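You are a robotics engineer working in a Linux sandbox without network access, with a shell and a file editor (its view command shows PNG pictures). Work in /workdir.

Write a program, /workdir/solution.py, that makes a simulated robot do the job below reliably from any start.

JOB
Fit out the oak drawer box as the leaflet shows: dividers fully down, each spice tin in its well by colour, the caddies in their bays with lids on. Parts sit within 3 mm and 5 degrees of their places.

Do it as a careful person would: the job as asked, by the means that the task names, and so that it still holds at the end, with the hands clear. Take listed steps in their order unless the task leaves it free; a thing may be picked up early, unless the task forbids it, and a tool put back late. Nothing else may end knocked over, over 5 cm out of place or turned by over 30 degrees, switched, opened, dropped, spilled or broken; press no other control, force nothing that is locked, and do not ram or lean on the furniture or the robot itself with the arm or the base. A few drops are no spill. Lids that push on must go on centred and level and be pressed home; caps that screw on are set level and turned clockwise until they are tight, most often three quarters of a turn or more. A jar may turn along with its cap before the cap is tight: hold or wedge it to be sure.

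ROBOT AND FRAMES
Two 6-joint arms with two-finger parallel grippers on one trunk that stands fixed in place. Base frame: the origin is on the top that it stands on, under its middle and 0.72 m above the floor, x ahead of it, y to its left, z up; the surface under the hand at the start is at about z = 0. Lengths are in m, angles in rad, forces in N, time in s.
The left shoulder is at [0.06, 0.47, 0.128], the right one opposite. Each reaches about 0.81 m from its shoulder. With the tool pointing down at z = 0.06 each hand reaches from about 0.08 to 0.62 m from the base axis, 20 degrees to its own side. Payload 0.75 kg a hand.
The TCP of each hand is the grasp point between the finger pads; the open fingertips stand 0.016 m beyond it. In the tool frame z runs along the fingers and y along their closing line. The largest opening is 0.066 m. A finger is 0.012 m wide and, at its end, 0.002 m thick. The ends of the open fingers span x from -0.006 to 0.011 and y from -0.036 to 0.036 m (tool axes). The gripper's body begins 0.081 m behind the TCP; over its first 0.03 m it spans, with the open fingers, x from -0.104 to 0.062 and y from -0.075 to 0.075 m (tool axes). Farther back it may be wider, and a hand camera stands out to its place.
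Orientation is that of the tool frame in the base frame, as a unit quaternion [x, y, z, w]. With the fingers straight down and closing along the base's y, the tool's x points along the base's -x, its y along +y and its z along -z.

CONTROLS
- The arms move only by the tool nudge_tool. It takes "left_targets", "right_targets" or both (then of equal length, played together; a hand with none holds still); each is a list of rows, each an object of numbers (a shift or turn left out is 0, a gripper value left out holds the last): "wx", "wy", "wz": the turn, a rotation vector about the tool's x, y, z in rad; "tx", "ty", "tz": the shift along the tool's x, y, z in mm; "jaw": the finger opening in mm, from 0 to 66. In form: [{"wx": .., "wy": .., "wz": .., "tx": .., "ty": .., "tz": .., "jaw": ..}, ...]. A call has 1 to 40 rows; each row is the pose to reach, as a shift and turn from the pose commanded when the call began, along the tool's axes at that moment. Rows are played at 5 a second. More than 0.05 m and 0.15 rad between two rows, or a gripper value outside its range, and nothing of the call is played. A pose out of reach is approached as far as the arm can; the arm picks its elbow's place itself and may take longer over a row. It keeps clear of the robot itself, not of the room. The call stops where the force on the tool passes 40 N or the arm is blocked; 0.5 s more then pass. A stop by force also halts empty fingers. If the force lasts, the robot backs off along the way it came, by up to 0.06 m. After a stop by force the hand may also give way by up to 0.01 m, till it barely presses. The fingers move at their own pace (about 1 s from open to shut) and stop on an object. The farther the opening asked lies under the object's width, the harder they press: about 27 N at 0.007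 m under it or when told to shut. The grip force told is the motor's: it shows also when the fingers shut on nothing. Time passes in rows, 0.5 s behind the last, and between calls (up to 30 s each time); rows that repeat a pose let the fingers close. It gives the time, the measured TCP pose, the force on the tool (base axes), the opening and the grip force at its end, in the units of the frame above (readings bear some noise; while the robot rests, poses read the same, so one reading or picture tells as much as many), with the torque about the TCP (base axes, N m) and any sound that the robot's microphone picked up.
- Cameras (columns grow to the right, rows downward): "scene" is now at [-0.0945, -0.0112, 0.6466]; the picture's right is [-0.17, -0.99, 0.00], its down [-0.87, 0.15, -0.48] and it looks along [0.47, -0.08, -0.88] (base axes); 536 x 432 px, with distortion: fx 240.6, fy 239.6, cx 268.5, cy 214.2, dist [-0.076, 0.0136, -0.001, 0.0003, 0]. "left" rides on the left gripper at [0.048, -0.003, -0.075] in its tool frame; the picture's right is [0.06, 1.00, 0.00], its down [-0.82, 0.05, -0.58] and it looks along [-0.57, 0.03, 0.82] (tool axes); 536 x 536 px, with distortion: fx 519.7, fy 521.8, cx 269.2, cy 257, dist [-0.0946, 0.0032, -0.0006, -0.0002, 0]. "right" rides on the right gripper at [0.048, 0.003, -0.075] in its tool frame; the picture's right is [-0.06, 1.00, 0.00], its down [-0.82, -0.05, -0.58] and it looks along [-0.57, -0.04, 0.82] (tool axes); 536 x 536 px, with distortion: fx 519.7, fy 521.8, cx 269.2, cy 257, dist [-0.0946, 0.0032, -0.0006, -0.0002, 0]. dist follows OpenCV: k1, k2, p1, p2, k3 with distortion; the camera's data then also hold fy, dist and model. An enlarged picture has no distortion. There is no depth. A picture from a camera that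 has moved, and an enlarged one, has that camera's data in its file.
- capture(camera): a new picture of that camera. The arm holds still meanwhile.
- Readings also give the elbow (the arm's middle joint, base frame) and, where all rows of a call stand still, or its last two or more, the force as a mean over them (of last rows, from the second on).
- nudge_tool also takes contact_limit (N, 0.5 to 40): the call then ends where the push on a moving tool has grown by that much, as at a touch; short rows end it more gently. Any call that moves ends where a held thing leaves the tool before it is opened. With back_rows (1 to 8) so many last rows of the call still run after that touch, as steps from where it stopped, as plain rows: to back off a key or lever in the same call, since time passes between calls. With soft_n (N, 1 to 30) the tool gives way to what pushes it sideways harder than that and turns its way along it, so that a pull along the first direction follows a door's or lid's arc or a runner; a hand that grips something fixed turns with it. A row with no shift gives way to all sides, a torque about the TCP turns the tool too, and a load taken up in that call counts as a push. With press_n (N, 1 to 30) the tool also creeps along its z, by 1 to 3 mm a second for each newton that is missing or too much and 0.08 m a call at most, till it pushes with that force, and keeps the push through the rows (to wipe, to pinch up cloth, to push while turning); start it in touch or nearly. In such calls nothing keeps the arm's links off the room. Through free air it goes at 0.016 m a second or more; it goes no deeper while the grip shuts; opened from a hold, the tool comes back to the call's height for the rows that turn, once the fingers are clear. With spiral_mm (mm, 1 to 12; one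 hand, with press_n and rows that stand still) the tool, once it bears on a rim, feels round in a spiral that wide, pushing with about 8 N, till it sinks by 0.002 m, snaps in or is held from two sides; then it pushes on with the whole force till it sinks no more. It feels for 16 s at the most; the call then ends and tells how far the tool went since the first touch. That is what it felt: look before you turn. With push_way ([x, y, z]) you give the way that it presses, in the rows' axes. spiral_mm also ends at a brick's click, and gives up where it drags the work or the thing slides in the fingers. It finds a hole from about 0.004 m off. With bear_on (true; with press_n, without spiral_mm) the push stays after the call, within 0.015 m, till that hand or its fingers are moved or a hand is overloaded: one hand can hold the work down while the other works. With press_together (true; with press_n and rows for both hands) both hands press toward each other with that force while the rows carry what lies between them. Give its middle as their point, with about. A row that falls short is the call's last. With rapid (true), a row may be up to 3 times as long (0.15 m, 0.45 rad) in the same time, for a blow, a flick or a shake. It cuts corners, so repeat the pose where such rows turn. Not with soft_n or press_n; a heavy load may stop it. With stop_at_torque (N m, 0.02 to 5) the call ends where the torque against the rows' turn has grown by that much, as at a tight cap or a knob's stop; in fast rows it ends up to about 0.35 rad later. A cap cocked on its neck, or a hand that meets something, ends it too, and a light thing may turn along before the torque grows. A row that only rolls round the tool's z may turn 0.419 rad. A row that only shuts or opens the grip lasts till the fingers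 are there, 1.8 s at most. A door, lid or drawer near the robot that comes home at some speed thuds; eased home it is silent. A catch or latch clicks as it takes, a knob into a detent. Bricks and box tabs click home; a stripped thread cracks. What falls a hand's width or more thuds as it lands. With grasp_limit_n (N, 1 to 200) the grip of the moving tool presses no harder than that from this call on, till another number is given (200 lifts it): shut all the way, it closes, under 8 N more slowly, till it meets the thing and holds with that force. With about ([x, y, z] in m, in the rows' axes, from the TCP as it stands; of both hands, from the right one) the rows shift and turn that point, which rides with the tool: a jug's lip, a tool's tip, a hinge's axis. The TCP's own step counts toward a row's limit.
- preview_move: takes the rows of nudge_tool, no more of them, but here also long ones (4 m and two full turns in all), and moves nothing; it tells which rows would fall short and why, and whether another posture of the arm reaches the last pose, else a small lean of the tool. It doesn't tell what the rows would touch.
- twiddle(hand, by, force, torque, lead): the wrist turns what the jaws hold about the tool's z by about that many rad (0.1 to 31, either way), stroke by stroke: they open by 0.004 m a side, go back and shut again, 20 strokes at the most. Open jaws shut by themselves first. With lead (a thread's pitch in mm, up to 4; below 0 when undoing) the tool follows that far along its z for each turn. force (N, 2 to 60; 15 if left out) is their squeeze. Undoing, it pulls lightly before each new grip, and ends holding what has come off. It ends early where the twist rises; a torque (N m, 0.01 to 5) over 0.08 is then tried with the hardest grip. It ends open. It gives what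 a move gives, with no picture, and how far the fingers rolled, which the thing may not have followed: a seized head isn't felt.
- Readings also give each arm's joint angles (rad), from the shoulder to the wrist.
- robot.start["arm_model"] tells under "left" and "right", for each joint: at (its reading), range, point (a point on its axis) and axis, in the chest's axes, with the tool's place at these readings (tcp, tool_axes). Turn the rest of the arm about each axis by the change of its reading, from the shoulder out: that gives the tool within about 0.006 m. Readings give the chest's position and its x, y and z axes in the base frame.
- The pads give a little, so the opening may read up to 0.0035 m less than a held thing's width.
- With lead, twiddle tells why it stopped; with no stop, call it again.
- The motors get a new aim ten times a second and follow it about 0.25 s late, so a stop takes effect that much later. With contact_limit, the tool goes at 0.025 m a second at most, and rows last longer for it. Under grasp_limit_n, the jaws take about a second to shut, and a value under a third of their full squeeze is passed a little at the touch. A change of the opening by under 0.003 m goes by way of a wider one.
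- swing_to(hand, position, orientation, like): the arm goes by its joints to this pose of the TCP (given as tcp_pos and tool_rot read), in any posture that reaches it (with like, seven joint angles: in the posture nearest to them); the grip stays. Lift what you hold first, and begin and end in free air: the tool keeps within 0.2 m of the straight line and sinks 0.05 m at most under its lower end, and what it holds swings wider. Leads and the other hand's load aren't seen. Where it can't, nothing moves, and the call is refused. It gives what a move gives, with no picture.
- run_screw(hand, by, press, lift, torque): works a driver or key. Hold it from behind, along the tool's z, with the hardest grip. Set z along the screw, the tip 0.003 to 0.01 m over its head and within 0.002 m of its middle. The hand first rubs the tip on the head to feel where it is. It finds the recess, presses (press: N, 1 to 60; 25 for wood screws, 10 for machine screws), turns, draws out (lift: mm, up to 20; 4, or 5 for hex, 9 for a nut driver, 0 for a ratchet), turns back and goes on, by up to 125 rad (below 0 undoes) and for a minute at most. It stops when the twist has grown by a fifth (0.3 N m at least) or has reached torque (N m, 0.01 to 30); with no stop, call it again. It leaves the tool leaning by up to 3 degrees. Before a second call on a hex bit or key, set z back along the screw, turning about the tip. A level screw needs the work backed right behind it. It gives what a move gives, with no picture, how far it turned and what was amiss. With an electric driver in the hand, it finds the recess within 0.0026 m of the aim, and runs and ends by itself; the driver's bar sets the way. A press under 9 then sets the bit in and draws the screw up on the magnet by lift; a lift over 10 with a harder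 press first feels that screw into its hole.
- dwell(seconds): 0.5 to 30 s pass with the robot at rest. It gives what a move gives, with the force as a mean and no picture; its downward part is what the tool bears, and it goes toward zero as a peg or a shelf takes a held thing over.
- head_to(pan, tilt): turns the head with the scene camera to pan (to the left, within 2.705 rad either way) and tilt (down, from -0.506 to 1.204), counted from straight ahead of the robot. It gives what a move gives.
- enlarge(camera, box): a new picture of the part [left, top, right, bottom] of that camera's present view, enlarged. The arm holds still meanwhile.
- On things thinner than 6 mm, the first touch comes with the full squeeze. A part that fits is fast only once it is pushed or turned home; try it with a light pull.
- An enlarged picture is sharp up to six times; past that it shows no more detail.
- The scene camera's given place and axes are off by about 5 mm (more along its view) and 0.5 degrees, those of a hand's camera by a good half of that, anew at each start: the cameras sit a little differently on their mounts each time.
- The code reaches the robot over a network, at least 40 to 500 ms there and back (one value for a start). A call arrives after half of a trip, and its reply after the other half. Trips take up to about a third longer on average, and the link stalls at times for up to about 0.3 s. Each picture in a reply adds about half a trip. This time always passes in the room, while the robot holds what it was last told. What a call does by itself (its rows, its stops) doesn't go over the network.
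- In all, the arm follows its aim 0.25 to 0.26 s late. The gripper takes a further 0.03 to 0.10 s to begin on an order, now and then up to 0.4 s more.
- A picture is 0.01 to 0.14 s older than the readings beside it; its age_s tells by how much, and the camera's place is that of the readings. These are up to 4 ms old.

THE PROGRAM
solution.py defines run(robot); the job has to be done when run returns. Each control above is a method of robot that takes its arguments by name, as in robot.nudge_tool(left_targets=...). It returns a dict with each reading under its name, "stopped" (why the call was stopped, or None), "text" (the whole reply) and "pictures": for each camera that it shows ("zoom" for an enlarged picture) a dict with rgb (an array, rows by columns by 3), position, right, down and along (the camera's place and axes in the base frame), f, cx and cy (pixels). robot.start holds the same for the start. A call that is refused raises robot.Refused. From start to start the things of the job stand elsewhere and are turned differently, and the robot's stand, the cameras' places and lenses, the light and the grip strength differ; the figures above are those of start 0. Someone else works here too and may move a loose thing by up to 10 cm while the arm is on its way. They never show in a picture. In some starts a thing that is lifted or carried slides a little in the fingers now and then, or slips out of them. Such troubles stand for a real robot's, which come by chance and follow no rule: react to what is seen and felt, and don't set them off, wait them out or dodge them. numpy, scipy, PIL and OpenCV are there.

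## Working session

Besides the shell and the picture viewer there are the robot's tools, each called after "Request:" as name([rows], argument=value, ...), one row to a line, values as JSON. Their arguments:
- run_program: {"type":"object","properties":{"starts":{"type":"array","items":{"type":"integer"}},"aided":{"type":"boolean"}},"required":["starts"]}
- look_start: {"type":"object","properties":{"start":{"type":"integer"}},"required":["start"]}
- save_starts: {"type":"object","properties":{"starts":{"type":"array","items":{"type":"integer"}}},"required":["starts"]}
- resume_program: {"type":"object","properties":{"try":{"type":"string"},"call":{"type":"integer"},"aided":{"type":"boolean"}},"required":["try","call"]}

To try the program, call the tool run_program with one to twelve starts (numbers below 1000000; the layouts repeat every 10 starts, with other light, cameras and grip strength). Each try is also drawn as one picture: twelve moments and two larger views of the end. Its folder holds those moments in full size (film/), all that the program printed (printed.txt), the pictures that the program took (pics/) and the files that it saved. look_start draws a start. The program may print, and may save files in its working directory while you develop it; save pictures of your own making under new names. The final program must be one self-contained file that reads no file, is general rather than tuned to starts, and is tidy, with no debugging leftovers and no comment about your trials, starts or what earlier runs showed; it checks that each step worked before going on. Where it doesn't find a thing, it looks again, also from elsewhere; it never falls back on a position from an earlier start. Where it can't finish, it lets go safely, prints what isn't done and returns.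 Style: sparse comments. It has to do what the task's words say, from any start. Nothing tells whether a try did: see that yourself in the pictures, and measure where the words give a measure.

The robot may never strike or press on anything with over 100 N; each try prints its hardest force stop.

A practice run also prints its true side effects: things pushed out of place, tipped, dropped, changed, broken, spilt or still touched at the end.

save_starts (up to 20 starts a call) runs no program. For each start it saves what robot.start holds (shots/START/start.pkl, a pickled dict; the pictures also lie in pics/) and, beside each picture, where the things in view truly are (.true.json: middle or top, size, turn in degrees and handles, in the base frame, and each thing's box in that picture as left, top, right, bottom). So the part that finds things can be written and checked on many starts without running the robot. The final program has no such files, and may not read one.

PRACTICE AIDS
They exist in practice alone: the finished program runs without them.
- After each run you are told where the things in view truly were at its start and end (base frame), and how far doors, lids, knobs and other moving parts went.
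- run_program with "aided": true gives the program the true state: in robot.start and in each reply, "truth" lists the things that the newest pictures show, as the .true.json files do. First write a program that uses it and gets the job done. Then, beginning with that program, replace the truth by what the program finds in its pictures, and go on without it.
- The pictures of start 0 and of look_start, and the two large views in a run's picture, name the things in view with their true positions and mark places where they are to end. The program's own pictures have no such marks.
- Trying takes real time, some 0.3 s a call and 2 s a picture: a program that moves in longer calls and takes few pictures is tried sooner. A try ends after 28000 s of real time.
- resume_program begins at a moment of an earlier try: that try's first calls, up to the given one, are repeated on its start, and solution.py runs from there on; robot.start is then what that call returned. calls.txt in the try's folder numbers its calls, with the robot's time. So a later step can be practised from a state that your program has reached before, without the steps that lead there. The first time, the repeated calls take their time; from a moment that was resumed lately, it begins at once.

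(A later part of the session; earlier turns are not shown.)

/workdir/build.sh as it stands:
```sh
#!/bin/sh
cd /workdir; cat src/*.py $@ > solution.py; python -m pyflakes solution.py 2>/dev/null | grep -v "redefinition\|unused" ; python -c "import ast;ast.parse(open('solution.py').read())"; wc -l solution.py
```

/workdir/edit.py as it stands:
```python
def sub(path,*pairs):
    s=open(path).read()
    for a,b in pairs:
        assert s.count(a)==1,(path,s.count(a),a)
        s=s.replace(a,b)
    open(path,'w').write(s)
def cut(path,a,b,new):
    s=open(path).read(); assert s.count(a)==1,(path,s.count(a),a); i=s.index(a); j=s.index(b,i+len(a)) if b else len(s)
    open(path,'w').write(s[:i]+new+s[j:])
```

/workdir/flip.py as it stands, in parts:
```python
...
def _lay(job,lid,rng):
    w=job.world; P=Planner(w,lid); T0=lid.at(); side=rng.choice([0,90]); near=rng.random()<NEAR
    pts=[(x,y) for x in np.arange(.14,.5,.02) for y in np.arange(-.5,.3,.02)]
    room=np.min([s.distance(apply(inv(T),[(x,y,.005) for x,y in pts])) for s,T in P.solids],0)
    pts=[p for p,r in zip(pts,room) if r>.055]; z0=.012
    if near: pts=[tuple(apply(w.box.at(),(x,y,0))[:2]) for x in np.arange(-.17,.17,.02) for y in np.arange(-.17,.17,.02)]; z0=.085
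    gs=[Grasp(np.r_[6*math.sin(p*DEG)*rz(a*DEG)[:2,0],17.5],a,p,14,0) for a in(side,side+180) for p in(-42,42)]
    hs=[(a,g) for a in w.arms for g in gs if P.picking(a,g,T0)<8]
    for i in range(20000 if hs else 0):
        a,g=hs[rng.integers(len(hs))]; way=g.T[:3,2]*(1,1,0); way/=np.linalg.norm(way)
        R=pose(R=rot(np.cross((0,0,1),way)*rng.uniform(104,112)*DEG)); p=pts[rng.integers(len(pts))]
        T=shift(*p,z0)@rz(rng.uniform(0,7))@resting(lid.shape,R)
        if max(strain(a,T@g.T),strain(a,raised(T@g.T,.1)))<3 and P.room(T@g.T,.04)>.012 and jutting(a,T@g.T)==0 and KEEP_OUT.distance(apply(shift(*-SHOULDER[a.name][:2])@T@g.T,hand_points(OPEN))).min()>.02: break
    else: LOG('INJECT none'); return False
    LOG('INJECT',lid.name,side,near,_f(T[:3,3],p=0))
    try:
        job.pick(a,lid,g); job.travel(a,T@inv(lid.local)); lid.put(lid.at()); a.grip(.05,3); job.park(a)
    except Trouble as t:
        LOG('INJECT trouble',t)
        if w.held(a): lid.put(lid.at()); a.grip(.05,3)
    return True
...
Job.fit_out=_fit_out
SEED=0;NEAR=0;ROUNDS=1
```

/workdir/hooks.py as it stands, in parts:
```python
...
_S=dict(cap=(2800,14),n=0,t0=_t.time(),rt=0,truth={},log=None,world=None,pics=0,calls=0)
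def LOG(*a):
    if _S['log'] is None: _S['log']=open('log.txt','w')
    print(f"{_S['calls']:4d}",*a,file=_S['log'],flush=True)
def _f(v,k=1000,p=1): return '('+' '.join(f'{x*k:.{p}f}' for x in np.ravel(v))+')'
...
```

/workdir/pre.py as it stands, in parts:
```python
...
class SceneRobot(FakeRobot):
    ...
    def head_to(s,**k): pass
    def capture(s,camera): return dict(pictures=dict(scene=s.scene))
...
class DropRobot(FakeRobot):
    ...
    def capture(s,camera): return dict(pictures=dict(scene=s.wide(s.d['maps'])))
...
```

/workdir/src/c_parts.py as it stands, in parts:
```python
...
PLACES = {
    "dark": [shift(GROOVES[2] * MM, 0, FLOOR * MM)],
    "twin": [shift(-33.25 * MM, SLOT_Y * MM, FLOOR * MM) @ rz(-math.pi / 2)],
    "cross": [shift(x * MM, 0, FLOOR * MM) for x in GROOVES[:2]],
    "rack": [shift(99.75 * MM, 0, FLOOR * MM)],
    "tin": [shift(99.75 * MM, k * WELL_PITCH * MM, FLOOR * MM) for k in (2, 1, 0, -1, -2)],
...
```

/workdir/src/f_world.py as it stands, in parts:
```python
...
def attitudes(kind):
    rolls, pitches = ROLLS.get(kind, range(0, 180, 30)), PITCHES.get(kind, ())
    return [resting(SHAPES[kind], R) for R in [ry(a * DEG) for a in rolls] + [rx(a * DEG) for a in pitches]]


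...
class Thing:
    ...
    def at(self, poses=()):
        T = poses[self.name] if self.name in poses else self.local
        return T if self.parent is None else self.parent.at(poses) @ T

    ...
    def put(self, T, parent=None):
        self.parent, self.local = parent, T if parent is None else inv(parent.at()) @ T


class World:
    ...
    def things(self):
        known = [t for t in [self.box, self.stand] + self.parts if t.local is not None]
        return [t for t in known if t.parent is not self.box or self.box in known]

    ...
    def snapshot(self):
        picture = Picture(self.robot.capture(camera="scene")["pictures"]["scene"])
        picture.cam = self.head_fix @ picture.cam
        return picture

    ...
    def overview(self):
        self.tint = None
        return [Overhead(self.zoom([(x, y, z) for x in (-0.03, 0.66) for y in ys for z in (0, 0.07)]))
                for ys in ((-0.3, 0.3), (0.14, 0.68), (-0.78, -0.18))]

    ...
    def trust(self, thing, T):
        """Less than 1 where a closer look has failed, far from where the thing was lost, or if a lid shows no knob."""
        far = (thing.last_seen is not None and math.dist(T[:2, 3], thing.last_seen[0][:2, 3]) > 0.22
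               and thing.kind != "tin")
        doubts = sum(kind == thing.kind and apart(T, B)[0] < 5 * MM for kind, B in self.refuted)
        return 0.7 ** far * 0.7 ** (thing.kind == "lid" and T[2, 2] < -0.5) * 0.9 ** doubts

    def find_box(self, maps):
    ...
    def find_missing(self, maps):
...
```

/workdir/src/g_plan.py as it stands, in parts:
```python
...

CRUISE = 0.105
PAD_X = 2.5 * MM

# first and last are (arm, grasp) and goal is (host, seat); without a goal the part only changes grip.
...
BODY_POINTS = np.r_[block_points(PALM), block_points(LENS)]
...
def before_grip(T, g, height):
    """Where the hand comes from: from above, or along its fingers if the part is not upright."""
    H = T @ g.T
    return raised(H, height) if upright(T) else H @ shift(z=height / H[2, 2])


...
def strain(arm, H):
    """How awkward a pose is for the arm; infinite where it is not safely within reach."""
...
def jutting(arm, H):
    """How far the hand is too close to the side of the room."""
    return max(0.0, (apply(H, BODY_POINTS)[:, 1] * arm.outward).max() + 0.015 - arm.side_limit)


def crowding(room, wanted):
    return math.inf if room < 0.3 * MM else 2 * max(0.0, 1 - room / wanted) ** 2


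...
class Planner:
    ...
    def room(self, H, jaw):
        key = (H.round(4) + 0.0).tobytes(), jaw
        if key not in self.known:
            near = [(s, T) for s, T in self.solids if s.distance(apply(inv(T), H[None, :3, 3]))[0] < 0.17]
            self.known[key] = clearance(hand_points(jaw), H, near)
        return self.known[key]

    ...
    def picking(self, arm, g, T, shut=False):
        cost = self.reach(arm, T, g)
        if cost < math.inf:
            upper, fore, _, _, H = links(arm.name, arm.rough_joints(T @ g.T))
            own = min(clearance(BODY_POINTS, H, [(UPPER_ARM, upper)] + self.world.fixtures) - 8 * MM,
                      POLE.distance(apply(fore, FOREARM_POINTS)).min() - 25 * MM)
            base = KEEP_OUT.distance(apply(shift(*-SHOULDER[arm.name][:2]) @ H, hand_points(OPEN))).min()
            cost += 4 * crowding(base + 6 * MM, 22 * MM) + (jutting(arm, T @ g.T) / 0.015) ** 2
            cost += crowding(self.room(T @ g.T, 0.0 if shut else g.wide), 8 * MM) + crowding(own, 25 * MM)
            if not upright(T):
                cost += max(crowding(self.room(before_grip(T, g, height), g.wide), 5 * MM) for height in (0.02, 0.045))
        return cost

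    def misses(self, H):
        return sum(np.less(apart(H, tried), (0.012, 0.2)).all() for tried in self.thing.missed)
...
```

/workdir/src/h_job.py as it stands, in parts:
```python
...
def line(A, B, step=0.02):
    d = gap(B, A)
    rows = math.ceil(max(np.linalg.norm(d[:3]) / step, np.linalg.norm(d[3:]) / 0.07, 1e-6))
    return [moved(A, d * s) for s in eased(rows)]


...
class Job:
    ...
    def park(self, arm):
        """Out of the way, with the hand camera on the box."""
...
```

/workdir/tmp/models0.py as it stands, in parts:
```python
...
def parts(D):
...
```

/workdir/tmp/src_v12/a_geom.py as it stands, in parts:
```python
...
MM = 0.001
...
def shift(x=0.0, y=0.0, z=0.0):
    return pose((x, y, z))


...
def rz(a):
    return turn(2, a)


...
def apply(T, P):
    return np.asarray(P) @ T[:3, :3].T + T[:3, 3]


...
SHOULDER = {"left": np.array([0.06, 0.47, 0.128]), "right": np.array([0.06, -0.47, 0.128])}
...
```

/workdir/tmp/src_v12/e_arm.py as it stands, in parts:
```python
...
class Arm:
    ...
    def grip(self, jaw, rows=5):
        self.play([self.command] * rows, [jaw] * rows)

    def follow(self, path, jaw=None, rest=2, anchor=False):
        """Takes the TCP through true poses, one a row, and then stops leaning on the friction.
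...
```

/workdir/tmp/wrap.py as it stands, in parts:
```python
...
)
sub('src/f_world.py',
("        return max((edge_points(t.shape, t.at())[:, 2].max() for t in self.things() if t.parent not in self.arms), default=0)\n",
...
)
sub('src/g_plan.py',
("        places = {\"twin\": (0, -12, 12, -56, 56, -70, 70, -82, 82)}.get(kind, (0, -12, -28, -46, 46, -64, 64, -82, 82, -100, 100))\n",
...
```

```bash
cd /workdir && for s in 643 642; do sed -n '/INJECT/,$p' runs/044_start$s/log.txt | cut -c1-210; echo; done
```

```text
  48 INJECT none
  48 INJECT lid 2 90 False (152 -203 57)
  51     r MOVE 19 err (-0.2 -1.1 1.3)(-0.1 -0.0 -0.2) q (-2 -1 -1 -2 4 1) F (-1 -0 0) w65.5
  52    fit 21 lid 2(-0.5 0.5 0.1)(0.0 0.0 0.1)[109:90 q46] right(-0.6 1.6 -1.0)(0.1 0.2 0.2) white(-0.2 -0.1 0.0)(0.0 0.0 0.0)[5:100 q83] red t(0.9 -0.4 -0.1)(0.0 0.0 -0.0)[61:100 q64] lid 1(0.0 -0.4 0.0)(0.0 
  53     r move 4 err (-0.4 -1.2 1.9)(-0.0 -0.1 -0.1) q (-2 -5 2 -0 2 -1) F (1 1 -0) w35.9
  54     r move 4 err (0.8 0.9 0.3)(-0.2 -0.1 0.1) q (3 2 -4 -3 2 2) F (1 1 -1) w35.9
  55     r grip 2.0 -> 12.9  28N
  58     r MOVE 68 err (-0.2 0.1 -0.4)(-0.2 -0.2 -0.2) q (0 5 -3 1 4 1) F (-1 2 -2) w12.1
  59     r grip 50.0 -> 49.9  0N
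  61     r move 49 err (-0.4 -1.2 -0.6)(-0.0 0.1 -0.3) q (-7 0 2 -1 0 -2) F (0 -0 -1) w49.9
  62     r grip 66.0 -> 65.9  0N
  62 TROUBLE lid 2 Dropped('practice') ['(241 470 271)', '(240 -471 269)']
  66    fit 22 box(-0.1 -0.0)(0.0)[694:96 q73] 0.1s
  67    fit 23 lid 2(-2.7 -6.0 0.0)(0.0 0.0 -3.1)[146:66 q42] 0.0s
  68    fit 24 lid 2(-0.1 -2.9 0.0)(0.0 0.0 0.6)[150:44 q27] 0.0s
  69    fit 25 lid 2(-0.8 -2.1 0.1)(0.0 0.0 0.1)[84:58 q40] 0.0s
  70    fit 26 lid 2(1.4 -1.0 -0.0)(0.0 0.0 1.9)[91:62 q41] 0.0s
  71    fit 27 lid 2(0.5 0.0 0.0)(0.0 0.0 -0.2)[148:36 q25] 0.1s
  72    fit 28 lid 2(1.5 -0.8 0.1)(0.0 0.0 -1.6)[77:38 q21] 0.0s
  73    fit 29 lid 2(-1.3 -0.1 -0.1)(0.0 0.0 -1.2)[87:41 q20] 0.0s
  74    fit 30 lid 2(0.8 -3.1 -0.0)(0.0 0.0 -3.2)[147:31 q15] 0.0s
  75    fit 31 lid 2(0.1 0.2 0.0)(0.0 0.0 0.2)[8:12 q5] 0.1s
  76    fit 32 NONE
  80    fit 33 left(-1.3 -0.6 -0.2)(0.0 -0.2 0.0) right(-0.2 0.2 1.6)(-0.2 0.1 -0.1) yello(0.3 -0.7 -0.2)(0.0 0.0 0.0)[0:0 28:64 24:100 q59] rack(-0.2 0.9 0.1)(0.0 0.0 -0.1)[0:0 0:0 191:98 q72] black(0.9 -0.9 -
  80   SEARCH lid 2 2 (80 -182 12) q0.35
  80    fit 34 lid 2(0.1 -0.1 -0.1)(-0.2 0.2 -0.0)[105:81 32:41 26:62 q44] 0.1s
  80   SEARCH lid 2 2 (81 -181 14) q0.49
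  80    fit 35 lid 2(0.0 -0.0 -0.0)(-0.0 -0.0 0.0)[94:89 31:100 10:100 q70] 0.1s
  80   SEARCH lid 2 2 (82 -193 6) q0.32
  80    fit 36 lid 2(-0.1 0.0 0.2)(0.2 0.1 -0.0)[92:72 28:36 31:39 q40] 0.1s
  80   SEARCH lid 2 2 (79 -181 18) q0.39
  80    fit 37 lid 2(-0.1 0.1 -0.3)(-1.6 -1.1 0.2)[96:86 28:64 5:80 q54] 0.1s
  80   SEARCH lid 2 2 (81 -181 14) q0.48
  80    fit 38 lid 2(0.0 0.0 0.0)(0.0 0.0 0.0)[94:89 31:100 10:100 q70] 0.1s
  80   SEARCH lid 2 2 (69 -175 14) q0.28
  80    fit 39 lid 2(0.0 -0.1 -0.2)(0.1 -0.1 0.1)[86:67 18:28 24:71 q34] 0.0s
  80   SEARCH lid 2 2 (80 -167 16) q0.24
  80    fit 40 lid 2(-0.0 -0.3 -0.2)(-0.1 0.1 0.1)[87:41 27:44 13:62 q27] 0.0s
  80   SEARCH lid 2 2 (106 -125 58) q0.21
  80    fit 41 lid 2(-0.1 0.1 0.1)(-0.0 0.1 0.0)[64:58 20:40 0:0 q23] 0.0s
  80   SEARCH lid 2 2 (107 -127 58) q0.23
  80    fit 42 lid 2(-0.1 0.1 0.1)(0.2 0.2 0.0)[62:52 22:73 0:0 q27] 0.0s
  80   SEARCH lid 2 2 (105 -132 54) q0.24
  80    fit 43 lid 2(-0.3 0.6 0.2)(-0.1 0.2 0.3)[83:39 25:80 0:0 q27] 0.0s
  80   SEARCH lid 2 2 (108 -130 57) q0.23
  80    fit 44 lid 2(0.2 -0.1 -0.0)(-0.1 -0.3 -0.0)[62:56 22:68 0:0 q27] 0.0s
  83    fit 45 left(-0.2 -0.3 -0.0)(0.0 -0.0 0.0) right(0.2 -0.4 1.2)(-0.1 0.0 0.0) rack(0.1 -0.1 0.2)(0.0 0.0 0.2)[57:86 0:0 185:98 q70] black(0.5 -0.2 -0.0)(0.0 0.0 0.0)[0:0 0:0 23:83 q53] yello(0.1 -0.1 -0.1
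  83   SEARCH lid 2 2 (138 -201 17) q0.11
  83    fit 46 lid 2(-0.2 -0.3 0.1)(-0.4 0.0 -0.1)[82:18 100:22 29:17 q7] 0.1s
  83   SEARCH lid 2 2 (133 -197 27) q0.18
  83    fit 47 lid 2(-0.1 -0.0 -0.3)(0.4 0.0 -0.1)[101:40 65:37 10:30 q16] 0.1s
  83   SEARCH lid 2 2 (172 -163 36) q0.16
  83    fit 48 lid 2(-0.1 0.1 -0.0)(0.2 -0.0 0.0)[76:33 61:23 43:28 q13] 0.1s
  83   SEARCH lid 2 2 (115 -214 61) q0.14
  83    fit 49 lid 2(0.2 -0.3 -0.1)(-0.2 -0.2 0.1)[127:25 103:23 0:0 q11] 0.1s
  83   SEARCH lid 2 2 (112 -175 44) q0.21
  83    fit 50 lid 2(-0.0 0.0 0.3)(-1.6 0.2 -0.5)[106:37 70:41 0:0 q22] 0.1s
  85    fit 51 left(0.2 0.5 0.8)(0.1 0.1 0.0) white(0.7 -0.1 -0.4)(0.0 0.0 -0.0)[63:98 65:98 q68] red t(0.4 0.4 -0.2)(0.0 0.0 0.0)[50:90 81:75 q54] lid 1(-0.2 0.4 0.3)(0.0 0.0 -0.0)[99:95 83:96 q68] 0.2s
  85   SEARCH lid 2 2 (472 -469 15) q0.15
  85    fit 52 lid 2(-0.1 0.2 0.1)(0.0 0.1 -0.1)[87:20 38:45 q11] 0.0s
  85   SEARCH lid 2 2 (511 -451 27) q0.37
  85    fit 53 lid 2(-0.4 0.5 0.4)(0.1 0.0 0.2)[63:70 58:52 q47] 0.0s
  85   SEARCH lid 2 2 (506 -438 33) q0.35
  85    fit 54 lid 2(-0.1 0.0 0.1)(0.3 -0.0 0.2)[64:72 56:52 q48] 0.0s
  85   SEARCH lid 2 2 (514 -412 24) q0.41
  85    fit 55 lid 2(-0.4 0.1 0.4)(0.0 0.0 0.1)[55:84 78:65 q56] 0.0s
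  85   SEARCH lid 2 2 (508 -413 31) q0.38
  85    fit 56 lid 2(-0.5 -0.5 0.5)(-0.1 0.0 -0.1)[61:77 71:58 q51] 0.0s
  87    fit 57 left(-0.1 0.1 0.0)(-0.0 0.0 0.0) red t(0.1 0.0 -0.0)(0.0 0.0 0.0)[51:86 70:71 q54] lid 1(-0.3 -0.1 -0.0)(0.0 0.0 -0.3)[38:97 7:86 q72] green(-0.1 -0.2 -0.0)(0.0 0.0 0.0)[21:95 0:0 q69] 0.2s
  87   SEARCH lid 2 2 (598 -425 4) q0.35
  87    fit 58 lid 2(-0.9 0.5 0.9)(0.2 -0.1 0.0)[74:85 69:38 q47] 0.0s
  87   SEARCH lid 2 2 (566 -407 35) q0.39
  87    fit 59 lid 2(0.0 -0.1 -0.0)(-0.2 0.0 0.1)[69:78 67:81 q53] 0.0s
  87   SEARCH lid 2 2 (565 -410 38) q0.38
  87    fit 60 lid 2(-0.0 -0.0 -0.0)(-0.0 0.0 -0.0)[88:76 55:56 q50] 0.0s
  87   SEARCH lid 2 2 (569 -404 32) q0.38
  87    fit 61 lid 2(0.0 -0.1 -0.0)(-0.0 0.0 -0.0)[64:88 66:70 q52] 0.0s
  87   SEARCH lid 2 2 (571 -402 30) q0.38
  87    fit 62 lid 2(0.0 -0.0 0.0)(0.0 -0.0 0.0)[60:83 69:72 q52] 0.0s
  90   SEARCH lid 2 6 (81 -181 14) q0.50
  90    fit 63 lid 2(-0.0 -0.0 -0.0)(-0.0 -0.0 0.0)[136:95 44:70 15:100 q66] 0.1s
  90    fit 64 lid 2(-0.0 0.0 0.3)(0.4 0.1 0.1)[136:95 47:100 13:100 q72] left(0.1 -0.0 0.0)(-0.0 -0.0 0.0) right(0.3 -0.1 0.7)(-0.1 0.0 0.0) yello(0.0 0.0 0.0)(0.0 0.0 0.0)[0:0 0:0 0:0 q0] rack(-0.1 -0.2 -0.1)
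  90    fit 65 lid 2(-0.1 0.1 0.3)(0.4 0.1 0.1)[150:86 54:89 14:100 q66] left(0.1 -0.0 0.0)(-0.0 -0.0 0.0) right(0.3 -0.1 0.7)(-0.1 0.0 0.0) yello(0.0 0.0 0.0)(0.0 0.0 0.0)[0:0 0:0 0:0 q0] rack(-0.1 -0.2 -0.1)(
  90   WAYS lid 2 [388, 269] turned 0
  90 REFRESH (76.6 -179.9 26.4)(128.7 98.2 19.3) missing [] 
  90 PLAN lid 2 R(0,19,11|65)  STOP(100 -0 37) cost 3.2 10.4s real 292 robot 175
  93     r MOVE 21 err (0.3 -0.4 0.2)(-0.1 -0.1 0.2) q (0 -0 -2 -4 2 1) F (0 1 0) w65.9
  95    fit 66 lid 2(0.1 0.0 -0.3)(-0.5 -0.1 -0.2)[68:81 136:97 q67] right(0.2 1.1 -0.4)(0.2 -0.1 -0.2) yello(0.0 0.0 0.0)(0.0 0.0 0.0)[0:0 0:0 q0] rack(0.0 0.0 0.0)(0.0 0.0 0.0)[0:0 0:0 q0] black(0.0 0.0 0.0)(
  95    fit 67 lid 2(0.1 -0.2 -0.4)(-0.7 -0.3 -0.2)[90:62 150:89 q57] right(0.1 1.1 -0.3)(0.2 -0.0 -0.3) yello(0.0 0.0 0.0)(0.0 0.0 0.0)[0:0 0:0 q0] rack(0.0 0.0 0.0)(0.0 0.0 0.0)[0:0 0:0 q0] black(0.0 0.0 0.0)
  95   WAYS lid 2 [723, 447] turned 1
  95    fit 68 lid 2(0.0 -0.0 -0.0)(-0.0 0.0 -0.0)[70:80 136:97 q67] right(0.1 1.1 -0.4)(0.2 -0.1 -0.1) yello(0.0 0.0 0.0)(0.0 0.0 0.0)[0:0 0:0 q0] rack(0.0 0.0 0.0)(0.0 0.0 0.0)[0:0 0:0 q0] black(0.0 0.0 0.0)(
  96     r move 4 err (-0.8 -0.9 0.4)(0.1 -0.1 0.0) q (0 -5 5 -0 -1 -1) F (1 1 0) w65.9
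  97     r move 6 err (0.1 0.4 -0.5)(-0.2 0.1 0.1) q (1 5 -4 -2 3 2) F (1 0 -1) w65.9
  98     r grip 44.0 -> 55.0  28N
 101     r MOVE 56 err (1.0 -0.1 0.4)(0.0 0.1 0.3) q (-2 4 -6 -0 7 -3) F (0 -0 -1) w55.0
 104    fit 69 right(2.3 0.6 0.5)(0.2 -0.2 -0.0) left(0.2 -0.1 0.1)(0.0 -0.1 -0.0) lid 2(-0.7 0.3 1.5)(-0.9 -0.7 -0.2)[143:92 83:93 0:0 q65] box(0.2 -0.1)(-0.0)[1:0 108:99 236:97 q67] 0.6s
 104   MEAS 
 105     r move 6 err (0.4 1.4 0.8)(0.2 -0.0 -0.1) q (0 1 -6 1 0 2) F (1 5 -1) w55.0
 107     r grip 61.0 -> 60.8  0N
 109     r move 57 err (-0.5 -0.4 -0.9)(0.0 0.0 -0.0) q (-4 -1 4 0 -0 -3) F (0 0 1) w60.8
 110     r grip 66.0 -> 65.9  0N
 110 TROUBLE lid 2 Lost('it was put down askew') ['(240 471 271)', '(240 -471 269)']
 114    fit 70 box(-0.1 0.1)(0.0)[701:97 q73] 0.1s
 115    fit 71 lid 2(1.3 0.1 -0.3)(0.0 0.0 0.0)[144:94 q66] 0.0s
 118   SEARCH lid 2 6 (123 1 13) q0.49
 118    fit 72 lid 2(-0.1 -0.0 0.0)(-0.0 0.1 0.0)[145:94 64:88 85:66 q59] 0.1s
 118    fit 73 lid 2(-0.3 -0.1 0.1)(-0.4 0.6 -0.0)[145:93 65:74 87:83 q62] left(-0.1 0.0 -0.0)(-0.0 -0.0 0.0) right(-0.6 -0.2 -0.6)(0.0 -0.0 0.0) dark (0.0 0.0 0.0)(0.0 0.0 0.0)[0:0 0:0 0:0 q0] rack(0.0 0.0 0.0
 118    fit 74 lid 2(-0.2 -0.0 0.4)(0.3 0.8 -0.1)[105:95 53:96 61:69 q65] left(-0.0 -0.0 0.1)(0.0 0.0 0.0) right(-0.3 -0.3 -0.3)(0.0 -0.0 0.0) dark (0.0 0.0 0.0)(0.0 0.0 0.0)[0:0 0:0 0:0 q0] rack(0.0 0.0 0.0)(0
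 118   WAYS lid 2 [389, 209] turned 0
 118 REFRESH (122.9 0.8 0.0)(0.0 -0.0 89.9) missing [] 
 118 PLAN lid 2 R(0,0,13|-0)   cost 0.4 2.2s real 377 robot 301
 118 RESULT upright 1
 118 INJECT none

  47 INJECT lid 1 90 False (136 292 57)
  50     r MOVE 30 err (0.0 -0.2 0.8)(0.1 0.0 0.0) q (-1 -0 -2 1 4 -2) F (2 -0 1) w65.5
  51    fit 21 lid 1(-0.5 0.4 0.1)(0.0 0.0 -0.0)[128:93 q60] right(0.3 0.8 -0.8)(-0.0 -0.0 0.1) yello(0.5 -0.7 -0.1)(0.0 0.0 -0.0)[50:74 q58] white(0.0 0.0 0.0)(0.0 0.0 0.0)[0:0 q0] lid 3(-0.0 0.2 -0.0)(0.0 0.0
  52     r move 4 err (0.4 -0.8 0.8)(-0.1 0.1 0.0) q (-1 0 -4 -2 4 1) F (-0 1 -0) w35.6
  53     r move 4 err (0.1 -0.5 0.3)(0.2 -0.1 0.2) q (-2 -0 -1 -1 2 -6) F (-0 0 -1) w35.6
  54     r grip 2.0 -> 13.0  33N
  55 STOPPED stopped in row 13 (right hand): the held thing left the tool; the commanded pose is now the measured one
  55 INJECT trouble stopped in row 13 (right hand): the held thing left the tool
  56     r grip 50.0 -> 50.2  0N
  56 TROUBLE lid 1 Dropped('practice') ['(239 474 268)', '(246 -509 123)']
  57     r move 31 err (-1.5 0.0 2.4)(0.2 -0.2 -0.7) q (-10 -7 -3 6 7 6) F (-0 -1 -0) w50.2
  58     r grip 66.0 -> 66.0  0N
  62    fit 22 box(-0.1 0.0)(-0.0)[640:97 q74] 0.1s
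  63    fit 23 lid 1(0.2 0.0 -0.1)(0.0 0.0 0.3)[103:93 q64] 0.1s
  65   SEARCH lid 1 6 (219 -502 14) q0.48
  65    fit 24 lid 1(-0.0 0.0 0.0)(-0.0 0.0 -0.0)[103:96 77:92 q63] 0.0s
  65    fit 25 lid 1(-0.0 0.3 0.3)(-0.1 0.0 0.1)[104:96 79:92 q66] left(0.5 0.2 -0.5)(-0.0 0.0 -0.0) yello(-0.2 0.4 -0.2)(0.0 0.0 0.0)[62:74 104:58 q50] white(0.1 -0.0 -0.2)(0.0 0.0 -0.0)[57:88 31:97 q72] lid 3
  65    fit 26 lid 1(0.2 0.3 0.3)(-0.1 -0.0 0.2)[91:95 58:95 q66] left(1.0 0.3 -0.2)(-0.0 0.0 -0.0) yello(-0.2 0.4 -0.2)(0.0 0.0 0.0)[62:77 104:58 q50] white(-0.1 0.1 -0.1)(0.0 0.0 -0.0)[57:91 31:97 q73] lid 3(
  65   WAYS lid 1 [332, 218] turned 0
  65 REFRESH (219.4 -502.1 0.0)(0.0 0.0 48.1) missing [] 
  65 PLAN lid 1 R(-0,-1,14|10)   cost 0.8 1.4s real 108 robot 100
  65 RESULT upright 0
  65 INJECT lid 2 90 False (464 -511 57)
  68     r MOVE 25 err (-1.5 -1.1 3.7)(0.0 -0.1 -0.2) q (-3 -11 6 0 3 0) F (-5 -1 -0) w66.0
  69    fit 27 lid 2(0.1 0.5 0.0)(0.0 0.0 -0.1)[110:95 q54] right(0.8 0.3 -2.8)(0.1 -0.1 -0.1) red t(0.0 0.0 0.0)(0.0 0.0 0.0)[0:0 q0] white(-0.1 -0.0 0.0)(0.0 0.0 0.0)[8:100 q90] lid 3(-0.2 -0.6 0.1)(0.0 0.0 0
  70     r move 4 err (1.0 -0.3 1.4)(0.0 -0.1 0.1) q (-0 0 -6 -1 4 -2) F (5 0 -1) w35.9
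  71     r move 4 err (5.6 0.1 17.0)(0.3 -2.4 0.2) q (-1 -38 -12 1 8 -5) F (-5 -2 16) w35.9
  71 INJECT trouble the fingers met something
  71 TROUBLE lid 2 Dropped('practice') ['(239 474 269)', '(449 -441 45)']
  72     r move 30 err (0.4 -1.4 -0.5)(-0.2 -0.1 -0.1) q (-3 0 0 -4 -3 -3) F (2 -0 1) w35.9
  73     r grip 66.0 -> 66.0  0N
  77    fit 28 box(0.1 -0.0)(-0.0)[641:96 q74] 0.1s
  78    fit 29 lid 2(0.9 -0.4 -0.2)(0.0 0.0 0.6)[91:92 q66] 0.0s
  80   SEARCH lid 2 6 (426 -439 14) q0.48
  80    fit 30 lid 2(-0.0 0.0 0.0)(-0.0 -0.0 0.0)[91:81 126:93 q61] 0.0s
  80    fit 31 lid 2(0.6 -0.3 -0.5)(0.1 0.1 -0.2)[91:88 126:91 q63] left(-0.2 0.4 0.9)(0.1 -0.0 0.0) red t(0.5 0.0 -0.1)(0.0 0.0 0.0)[53:87 87:61 q50] white(-0.0 0.3 -0.0)(0.0 0.0 -0.0)[59:97 0:0 q76] lid 3(-0.
  80    fit 32 lid 2(0.7 -0.4 -0.5)(0.2 0.1 -0.1)[79:92 89:91 q60] left(-0.1 0.4 0.9)(0.1 -0.1 0.0) red t(0.5 0.0 -0.1)(0.0 0.0 0.0)[54:89 88:62 q49] white(-0.0 0.3 -0.0)(0.0 0.0 -0.0)[59:97 0:0 q76] lid 3(-0.0
  80   WAYS lid 2 [333, 177] turned 0
  80 REFRESH (426.3 -439.5 0.0)(0.0 0.0 85.9) missing [] 
  80 PLAN lid 2 R(0,0,13|-0)   cost 0.4 1.8s real 135 robot 126
  80 RESULT upright 0
  80 INJECT lid 3 0 False (166 291 42)
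  83     r MOVE 18 err (0.6 -0.6 1.2)(-0.2 -0.3 -0.2) q (1 -0 -1 -7 3 8) F (0 -0 1) w66.0
  84    fit 33 lid 3(-0.5 0.5 -0.0)(0.0 0.0 -0.0)[139:94 q48] right(-0.1 -0.4 -0.2)(-0.0 0.1 -0.2) lid 2(0.6 0.2 0.0)(0.0 0.0 0.0)[15:87 q49] white(0.0 -0.0 -0.0)(0.0 0.0 -0.0)[1:100 q90] lid 1(-0.1 -0.6 -0.0)(
  85     r move 4 err (0.1 -0.7 0.5)(0.1 0.1 -0.2) q (-4 -1 -3 7 -0 -9) F (-2 -2 -1) w35.9
  86     r move 4 err (1.5 -0.3 0.1)(-0.0 -0.1 0.3) q (-3 2 -2 -8 -4 1) F (2 -1 0) w35.9
  87     r move 1 err (-0.1 -0.4 -0.4)(-0.0 0.2 0.3) q (-3 0 1 -4 -3 -4) F (0 -0 0) w35.9
  88     r grip 2.0 -> 13.0  33N
  91     r MOVE 63 err (-1.3 0.3 -0.0)(-0.1 0.0 0.3) q (1 -0 -0 5 -2 -6) F (-0 -2 -1) w13.0
  92     r grip 50.0 -> 49.9  0N
  94     r move 57 err (0.6 -0.7 -1.0)(0.1 0.1 -0.1) q (-4 3 2 1 -2 -3) F (1 0 0) w49.9
  95     r grip 66.0 -> 66.0  0N
  95 TROUBLE lid 3 Dropped('practice') ['(239 474 269)', '(241 -471 269)']
  99    fit 34 box(-0.1 0.0)(0.0)[640:96 q74] 0.1s
 100    fit 35 lid 3(0.4 1.1 -0.2)(0.0 0.0 0.1)[123:100 q70] 0.0s
 103   SEARCH lid 3 6 (182 316 14) q0.48
 103    fit 36 lid 3(-0.0 -0.0 0.0)(0.0 0.0 0.0)[124:97 192:63 153:78 q54] 0.1s
 103    fit 37 lid 3(-0.3 -0.1 -0.3)(-0.1 -0.2 -0.1)[124:98 192:78 156:92 q63] left(0.6 -0.5 0.5)(0.1 -0.0 -0.1) right(1.1 -0.6 0.2)(-0.0 0.2 0.1) cross(1.0 0.0 -0.1)(0.0 0.0 0.0)[47:77 56:82 57:93 q65] cross(0
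 103    fit 38 lid 3(-0.5 -0.1 -0.2)(0.2 -0.2 -0.1)[111:99 169:79 109:84 q64] left(0.7 -0.6 0.6)(0.1 0.0 -0.1) right(0.8 -0.1 0.1)(-0.0 0.1 0.1) cross(1.0 0.0 -0.2)(0.0 0.0 0.0)[47:77 56:84 57:95 q64] cross(0.9
 103   WAYS lid 3 [683, 400] turned 0
 103 REFRESH (181.4 315.8 0.0)(0.0 0.0 64.6) missing [] 
 103 PLAN lid 3 L(1,-2,15|20)   cost 0.7 2.4s real 182 robot 177
 103 RESULT upright 0
```

View /workdir/runs/044_start643/film.png

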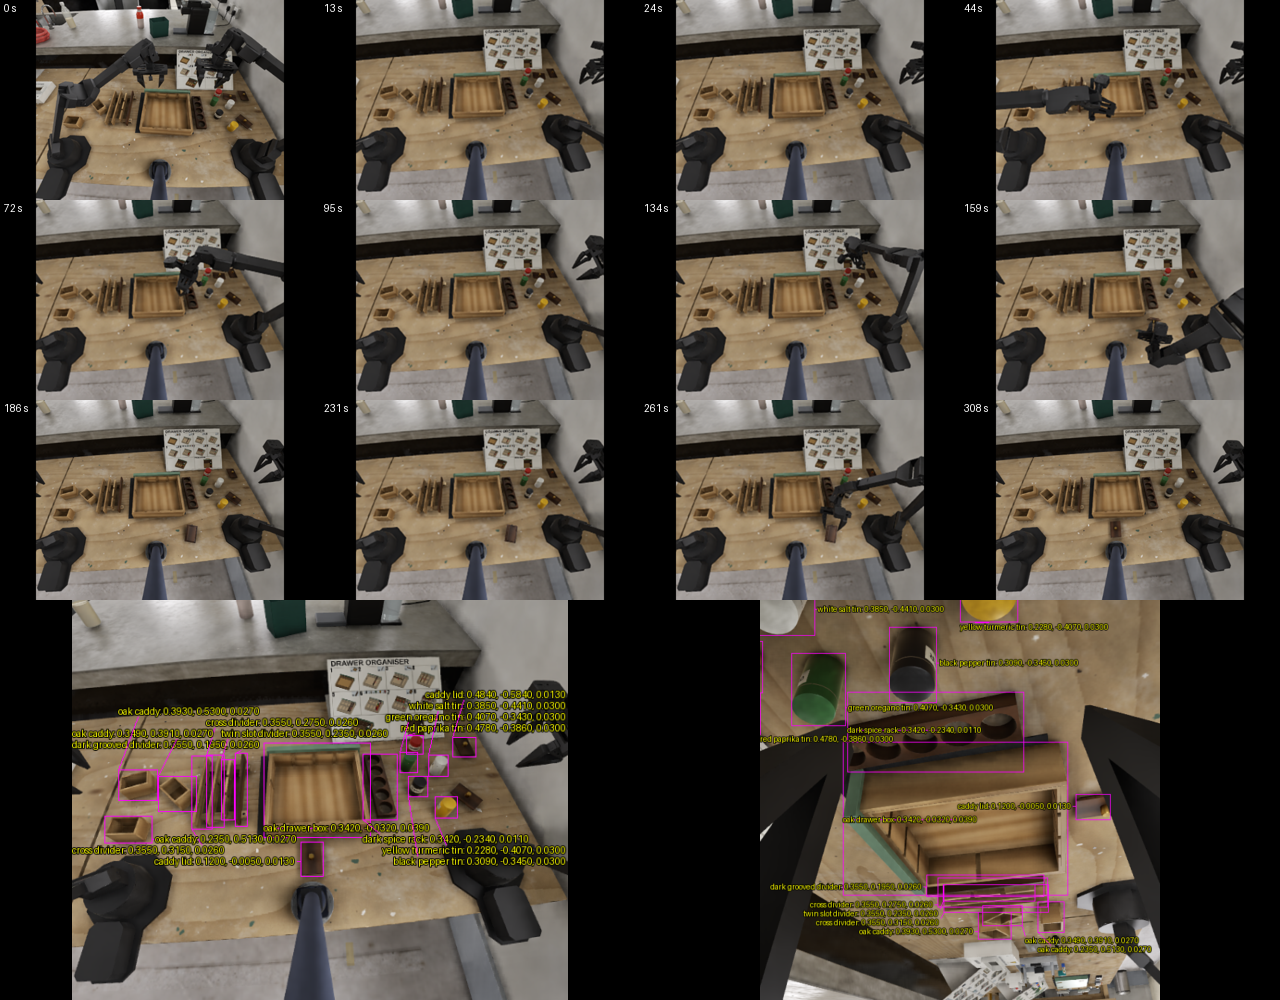

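```bash
cd /workdir && python - <<'E'
from edit import sub
sub('src/f_world.py',
('''        """Less than 1 where a closer look has failed, far from where the thing was lost, or if a lid shows no knob."""
''','''        """Less than 1 where a closer look has failed, far from where the thing was lost, or if a lid lies oddly."""
'''),
('''        return 0.7 ** far * 0.7 ** (thing.kind == "lid" and T[2, 2] < -0.5) * 0.9 ** doubts
''','''        odd = (thing.kind == "lid" and T[2, 2] < -0.5
               and all((np.abs(T - rest)[2] > (0.12, 0.12, 0.12, 5 * MM)).any() for rest in attitudes("lid")))
        return 0.7 ** far * 0.75 ** odd * 0.9 ** doubts
'''))
sub('src/g_plan.py',
('''                cost += max(crowding(self.room(before_grip(T, g, height), g.wide), 5 * MM) for height in (0.02, 0.045))
''','''                cost += max(crowding(self.room(before_grip(T, g, height), g.wide), 5 * MM) for height in (0.02, 0.045))
                ahead = (apply(H, BODY_POINTS) @ (1, 0, -0.5)).max() - max(FREE_AHEAD, T[0, 3])
                cost += (max(0.0, ahead) / 0.015) ** 2
'''),
('''CRUISE = 0.105
''','''CRUISE = 0.105
FREE_AHEAD = 0.47  # farther out, a low hand might meet the leaflet
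'''))
sub('flip.py',
('''a.grip(.05,3); job.park(a)''','''a.grip(.05,3); a.follow(line(a.at(),a.at()@shift(z=-.06),.015)); job.park(a)'''),
('''and jutting(a,T@g.T)==0''','''and jutting(a,T@g.T)==0 and apply(T@g.T@shift(z=-.06),BODY_POINTS)[:,0].max()<.5 and strain(a,T@g.T@shift(z=-.06))<3 and P.room(T@g.T@shift(z=-.06),.04)>.012'''),
('''if P.picking(a,g,T0)<8]''','''if P.picking(a,g,T0)<8 and apply(T0@g.T,BODY_POINTS)[:,0].max()<.56]'''))
E
cat > late.py <<'E'


# ======================= development: resume with all but the lids in the box
def _survey(w):
    w.robot.head_to(pan=-0.08,tilt=1.02); w.head_fix=np.eye(4); w.head=w.before=w.snapshot()
    n={}
    for t in w.parts[:-3]:
        i=n[t.kind]=n.get(t.kind,-1)+1
        t.parent=t.host=w.box; t.local=t.seat=PLACES[t.kind][i]; t.done=True
    maps=w.overview(); w.find_box(maps); b=w.box.local
    w.stand.put(shift(.255 if abs(b[0,3]-.24)<.004 else .355,.255 if b[1,3]>-.06 else .155)@rz(math.pi/2))
    w.find_missing(maps); LOG('SURVEY',[(t.name,_f(t.at()[:3,3],p=0)) for t in w.things() if t.parent is None])
World.survey=_survey
E
./build.sh hooks.py flip.py late.py; for s in 643 644 646 641; do python - $s <<'E'
import sys
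L=[l.split() for l in open(f'runs/043_start{sys.argv[1]}/calls.txt')]
n=[l[3] for l in L]
print(sys.argv[1],[L[i-1][0] for i in range(4,len(n)-1) if n[i]=='capture' and n[i-1]=='enlarge' and n[i+1]=='nudge_tool'])
E
done
```

```text
2789 solution.py
643 ['63', '96', '117', '157', '189', '221', '255', '274', '300', '327', '352', '385', '411', '444', '474', '507', '533', '572', '965']
644 ['63', '98', '114', '151', '184', '227', '260', '287', '313', '338', '381', '406', '443', '479', '528', '553', '579']
646 ['78', '128', '161', '203', '220', '254', '272', '313', '343', '361', '387', '400', '426', '458', '483', '513', '555', '603', '640', '666']
641 ['64', '95', '132', '163', '179', '212', '253', '278', '304', '329', '355', '380', '417', '446', '495', '520', '546']
```

Request:
resume_program(try="043_start643", call=507, aided=true)

```text
start 643: the program ran to its end; ended at 1122 s after 0 calls; force stops 0; side effects: none; picture: runs/045_start643/film.png
truly, at the start (base frame, m): oak drawer box middle [0.342, -0.032, 0.039], turned -92.0 degrees; dark grooved divider middle [0.355, 0.195, 0.026], turned -90.0 degrees; twin slot divider middle [0.355, 0.235, 0.026], turned 0.0 degrees; cross divider middle [0.355, 0.315, 0.026], turned -90.0 degrees; cross divider middle [0.355, 0.275, 0.026], turned -90.0 degrees; dark spice rack middle [0.342, -0.234, 0.011], turned -90.0 degrees; red paprika tin middle [0.477, -0.386, 0.03], turned -110.0 degrees; yellow turmeric tin middle [0.228, -0.407, 0.03], turned 118.0 degrees; green oregano tin middle [0.407, -0.343, 0.03], turned 69.0 degrees; white salt tin middle [0.385, -0.441, 0.03], turned 127.0 degrees; black pepper tin middle [0.309, -0.345, 0.03], turned -121.0 degrees; oak caddy middle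 [0.349, 0.391, 0.027], turned 137.0 degrees; caddy lid middle [0.466, -0.478, 0.013], turned 168.0 degrees; oak caddy middle [0.235, 0.513, 0.027], turned 178.0 degrees; caddy lid middle [0.484, -0.584, 0.013], turned 87.0 degrees; caddy lid middle [0.273, -0.505, 0.013], turned 126.0 degrees
truly, at the end (base frame, m): oak drawer box middle [0.342, -0.032, 0.039], turned -92.0 degrees; dark grooved divider middle [0.315, -0.098, 0.03], turned -92.0 degrees; twin slot divider middle [0.341, 0.001, 0.03], turned -92.0 degrees; cross divider middle [0.317, -0.031, 0.03], turned -92.0 degrees; cross divider middle [0.32, 0.035, 0.03], turned -92.0 degrees; dark spice rack middle [0.314, -0.131, 0.021], turned -92.0 degrees; red paprika tin middle [0.223, -0.129, 0.04], turned -96.0 degrees; yellow turmeric tin middle [0.268, -0.13, 0.04], turned -125.0 degrees; green oregano tin middle [0.314, -0.131, 0.04], turned -172.0 degrees; white salt tin middle [0.36, -0.133, 0.04], turned -100.0 degrees; black pepper tin middle [0.406, -0.134, 0.04], turned -180.0 degrees; oak caddy middle [0.39, -0.001, 0.037], turned 88.0 degrees; caddy lid middle [0.466, -0.478, 0.013], turned 168.0 degrees; oak caddy middle [0.389, -0.068, 0.037], turned -92.0 degrees; caddy lid middle [0.484, -0.584, 0.013], turned 87.0 degrees; oak caddy middle [0.394, 0.067, 0.037], turned 88.0 degrees
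~~~~~~^^^^^^
KeyError: 'left'

real 1000 robot 0 pics 0 calls 0
```

```bash
cd /workdir && cat >> late.py <<'E'
_run2=run
def run(robot):
    _S['t0']=_t.time(); r=dict(robot.dwell(seconds=.5)); r['pictures']={s:robot.capture(camera=s)['pictures'][s] for s in SHOULDER}
    class R:
        start=r
        def __getattr__(s,n): return getattr(robot,n)
    _run2(R())
_S['cap']=(700,30)
E
python - <<'E'
from edit import sub
sub('flip.py',("side=rng.choice([0,90]); near=rng.random()<NEAR","side,near=CASES[w.lids.index(lid)]"),("SEED=0;NEAR=0;ROUNDS=1","SEED=0;ROUNDS=1;CASES=[(0,0),(0,0),(90,1)]"))
E
./build.sh hooks.py flip.py late.py
```

```text
2797 solution.py
```

Request:
resume_program(try="043_start643", call=507, aided=true)

```text
start 643: the program ran to its end; ended at 1286 s after 78 calls; force stops 0; side effects: none; picture: runs/046_start643/film.png
truly, at the start (base frame, m): oak drawer box middle [0.342, -0.032, 0.039], turned -92.0 degrees; dark grooved divider middle [0.355, 0.195, 0.026], turned -90.0 degrees; twin slot divider middle [0.355, 0.235, 0.026], turned 0.0 degrees; cross divider middle [0.355, 0.315, 0.026], turned -90.0 degrees; cross divider middle [0.355, 0.275, 0.026], turned -90.0 degrees; dark spice rack middle [0.342, -0.234, 0.011], turned -90.0 degrees; red paprika tin middle [0.477, -0.386, 0.03], turned -110.0 degrees; yellow turmeric tin middle [0.228, -0.407, 0.03], turned 118.0 degrees; green oregano tin middle [0.407, -0.343, 0.03], turned 69.0 degrees; white salt tin middle [0.385, -0.441, 0.03], turned 127.0 degrees; black pepper tin middle [0.309, -0.345, 0.03], turned -121.0 degrees; oak caddy middle [0.349, 0.391, 0.027], turned 137.0 degrees; caddy lid middle [0.466, -0.478, 0.013], turned 168.0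 degrees; oak caddy middle [0.235, 0.513, 0.027], turned 178.0 degrees; caddy lid middle [0.484, -0.584, 0.013], turned 87.0 degrees; caddy lid middle [0.273, -0.505, 0.013], turned 126.0 degrees
truly, at the end (base frame, m): oak drawer box middle [0.342, -0.032, 0.039], turned -92.0 degrees; dark grooved divider middle [0.315, -0.098, 0.03], turned -92.0 degrees; twin slot divider middle [0.341, 0.001, 0.03], turned -92.0 degrees; cross divider middle [0.317, -0.031, 0.03], turned -92.0 degrees; cross divider middle [0.32, 0.035, 0.03], turned -92.0 degrees; dark spice rack middle [0.314, -0.131, 0.021], turned -92.0 degrees; red paprika tin middle [0.223, -0.129, 0.04], turned -96.0 degrees; yellow turmeric tin middle [0.268, -0.13, 0.04], turned -125.0 degrees; green oregano tin middle [0.314, -0.131, 0.04], turned -172.0 degrees; white salt tin middle [0.36, -0.133, 0.04], turned -100.0 degrees; black pepper tin middle [0.406, -0.134, 0.04], turned -180.0 degrees; oak caddy middle [0.39, -0.001, 0.037], turned 88.0 degrees; caddy lid middle [0.466, -0.478, 0.013], turned 168.0 degrees; oak caddy middle [0.389, -0.068, 0.037], turned -92.0 degrees; caddy lid middle [0.484, -0.584, 0.013], turned 87.0 degrees; oak caddy middle [0.394, 0.067, 0.037], turned 88.0 degrees
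lid 3 upright, stops 0
Not done: lid 1, lid 2, lid 3
real 150 robot 1261 pics 39 calls 75
```

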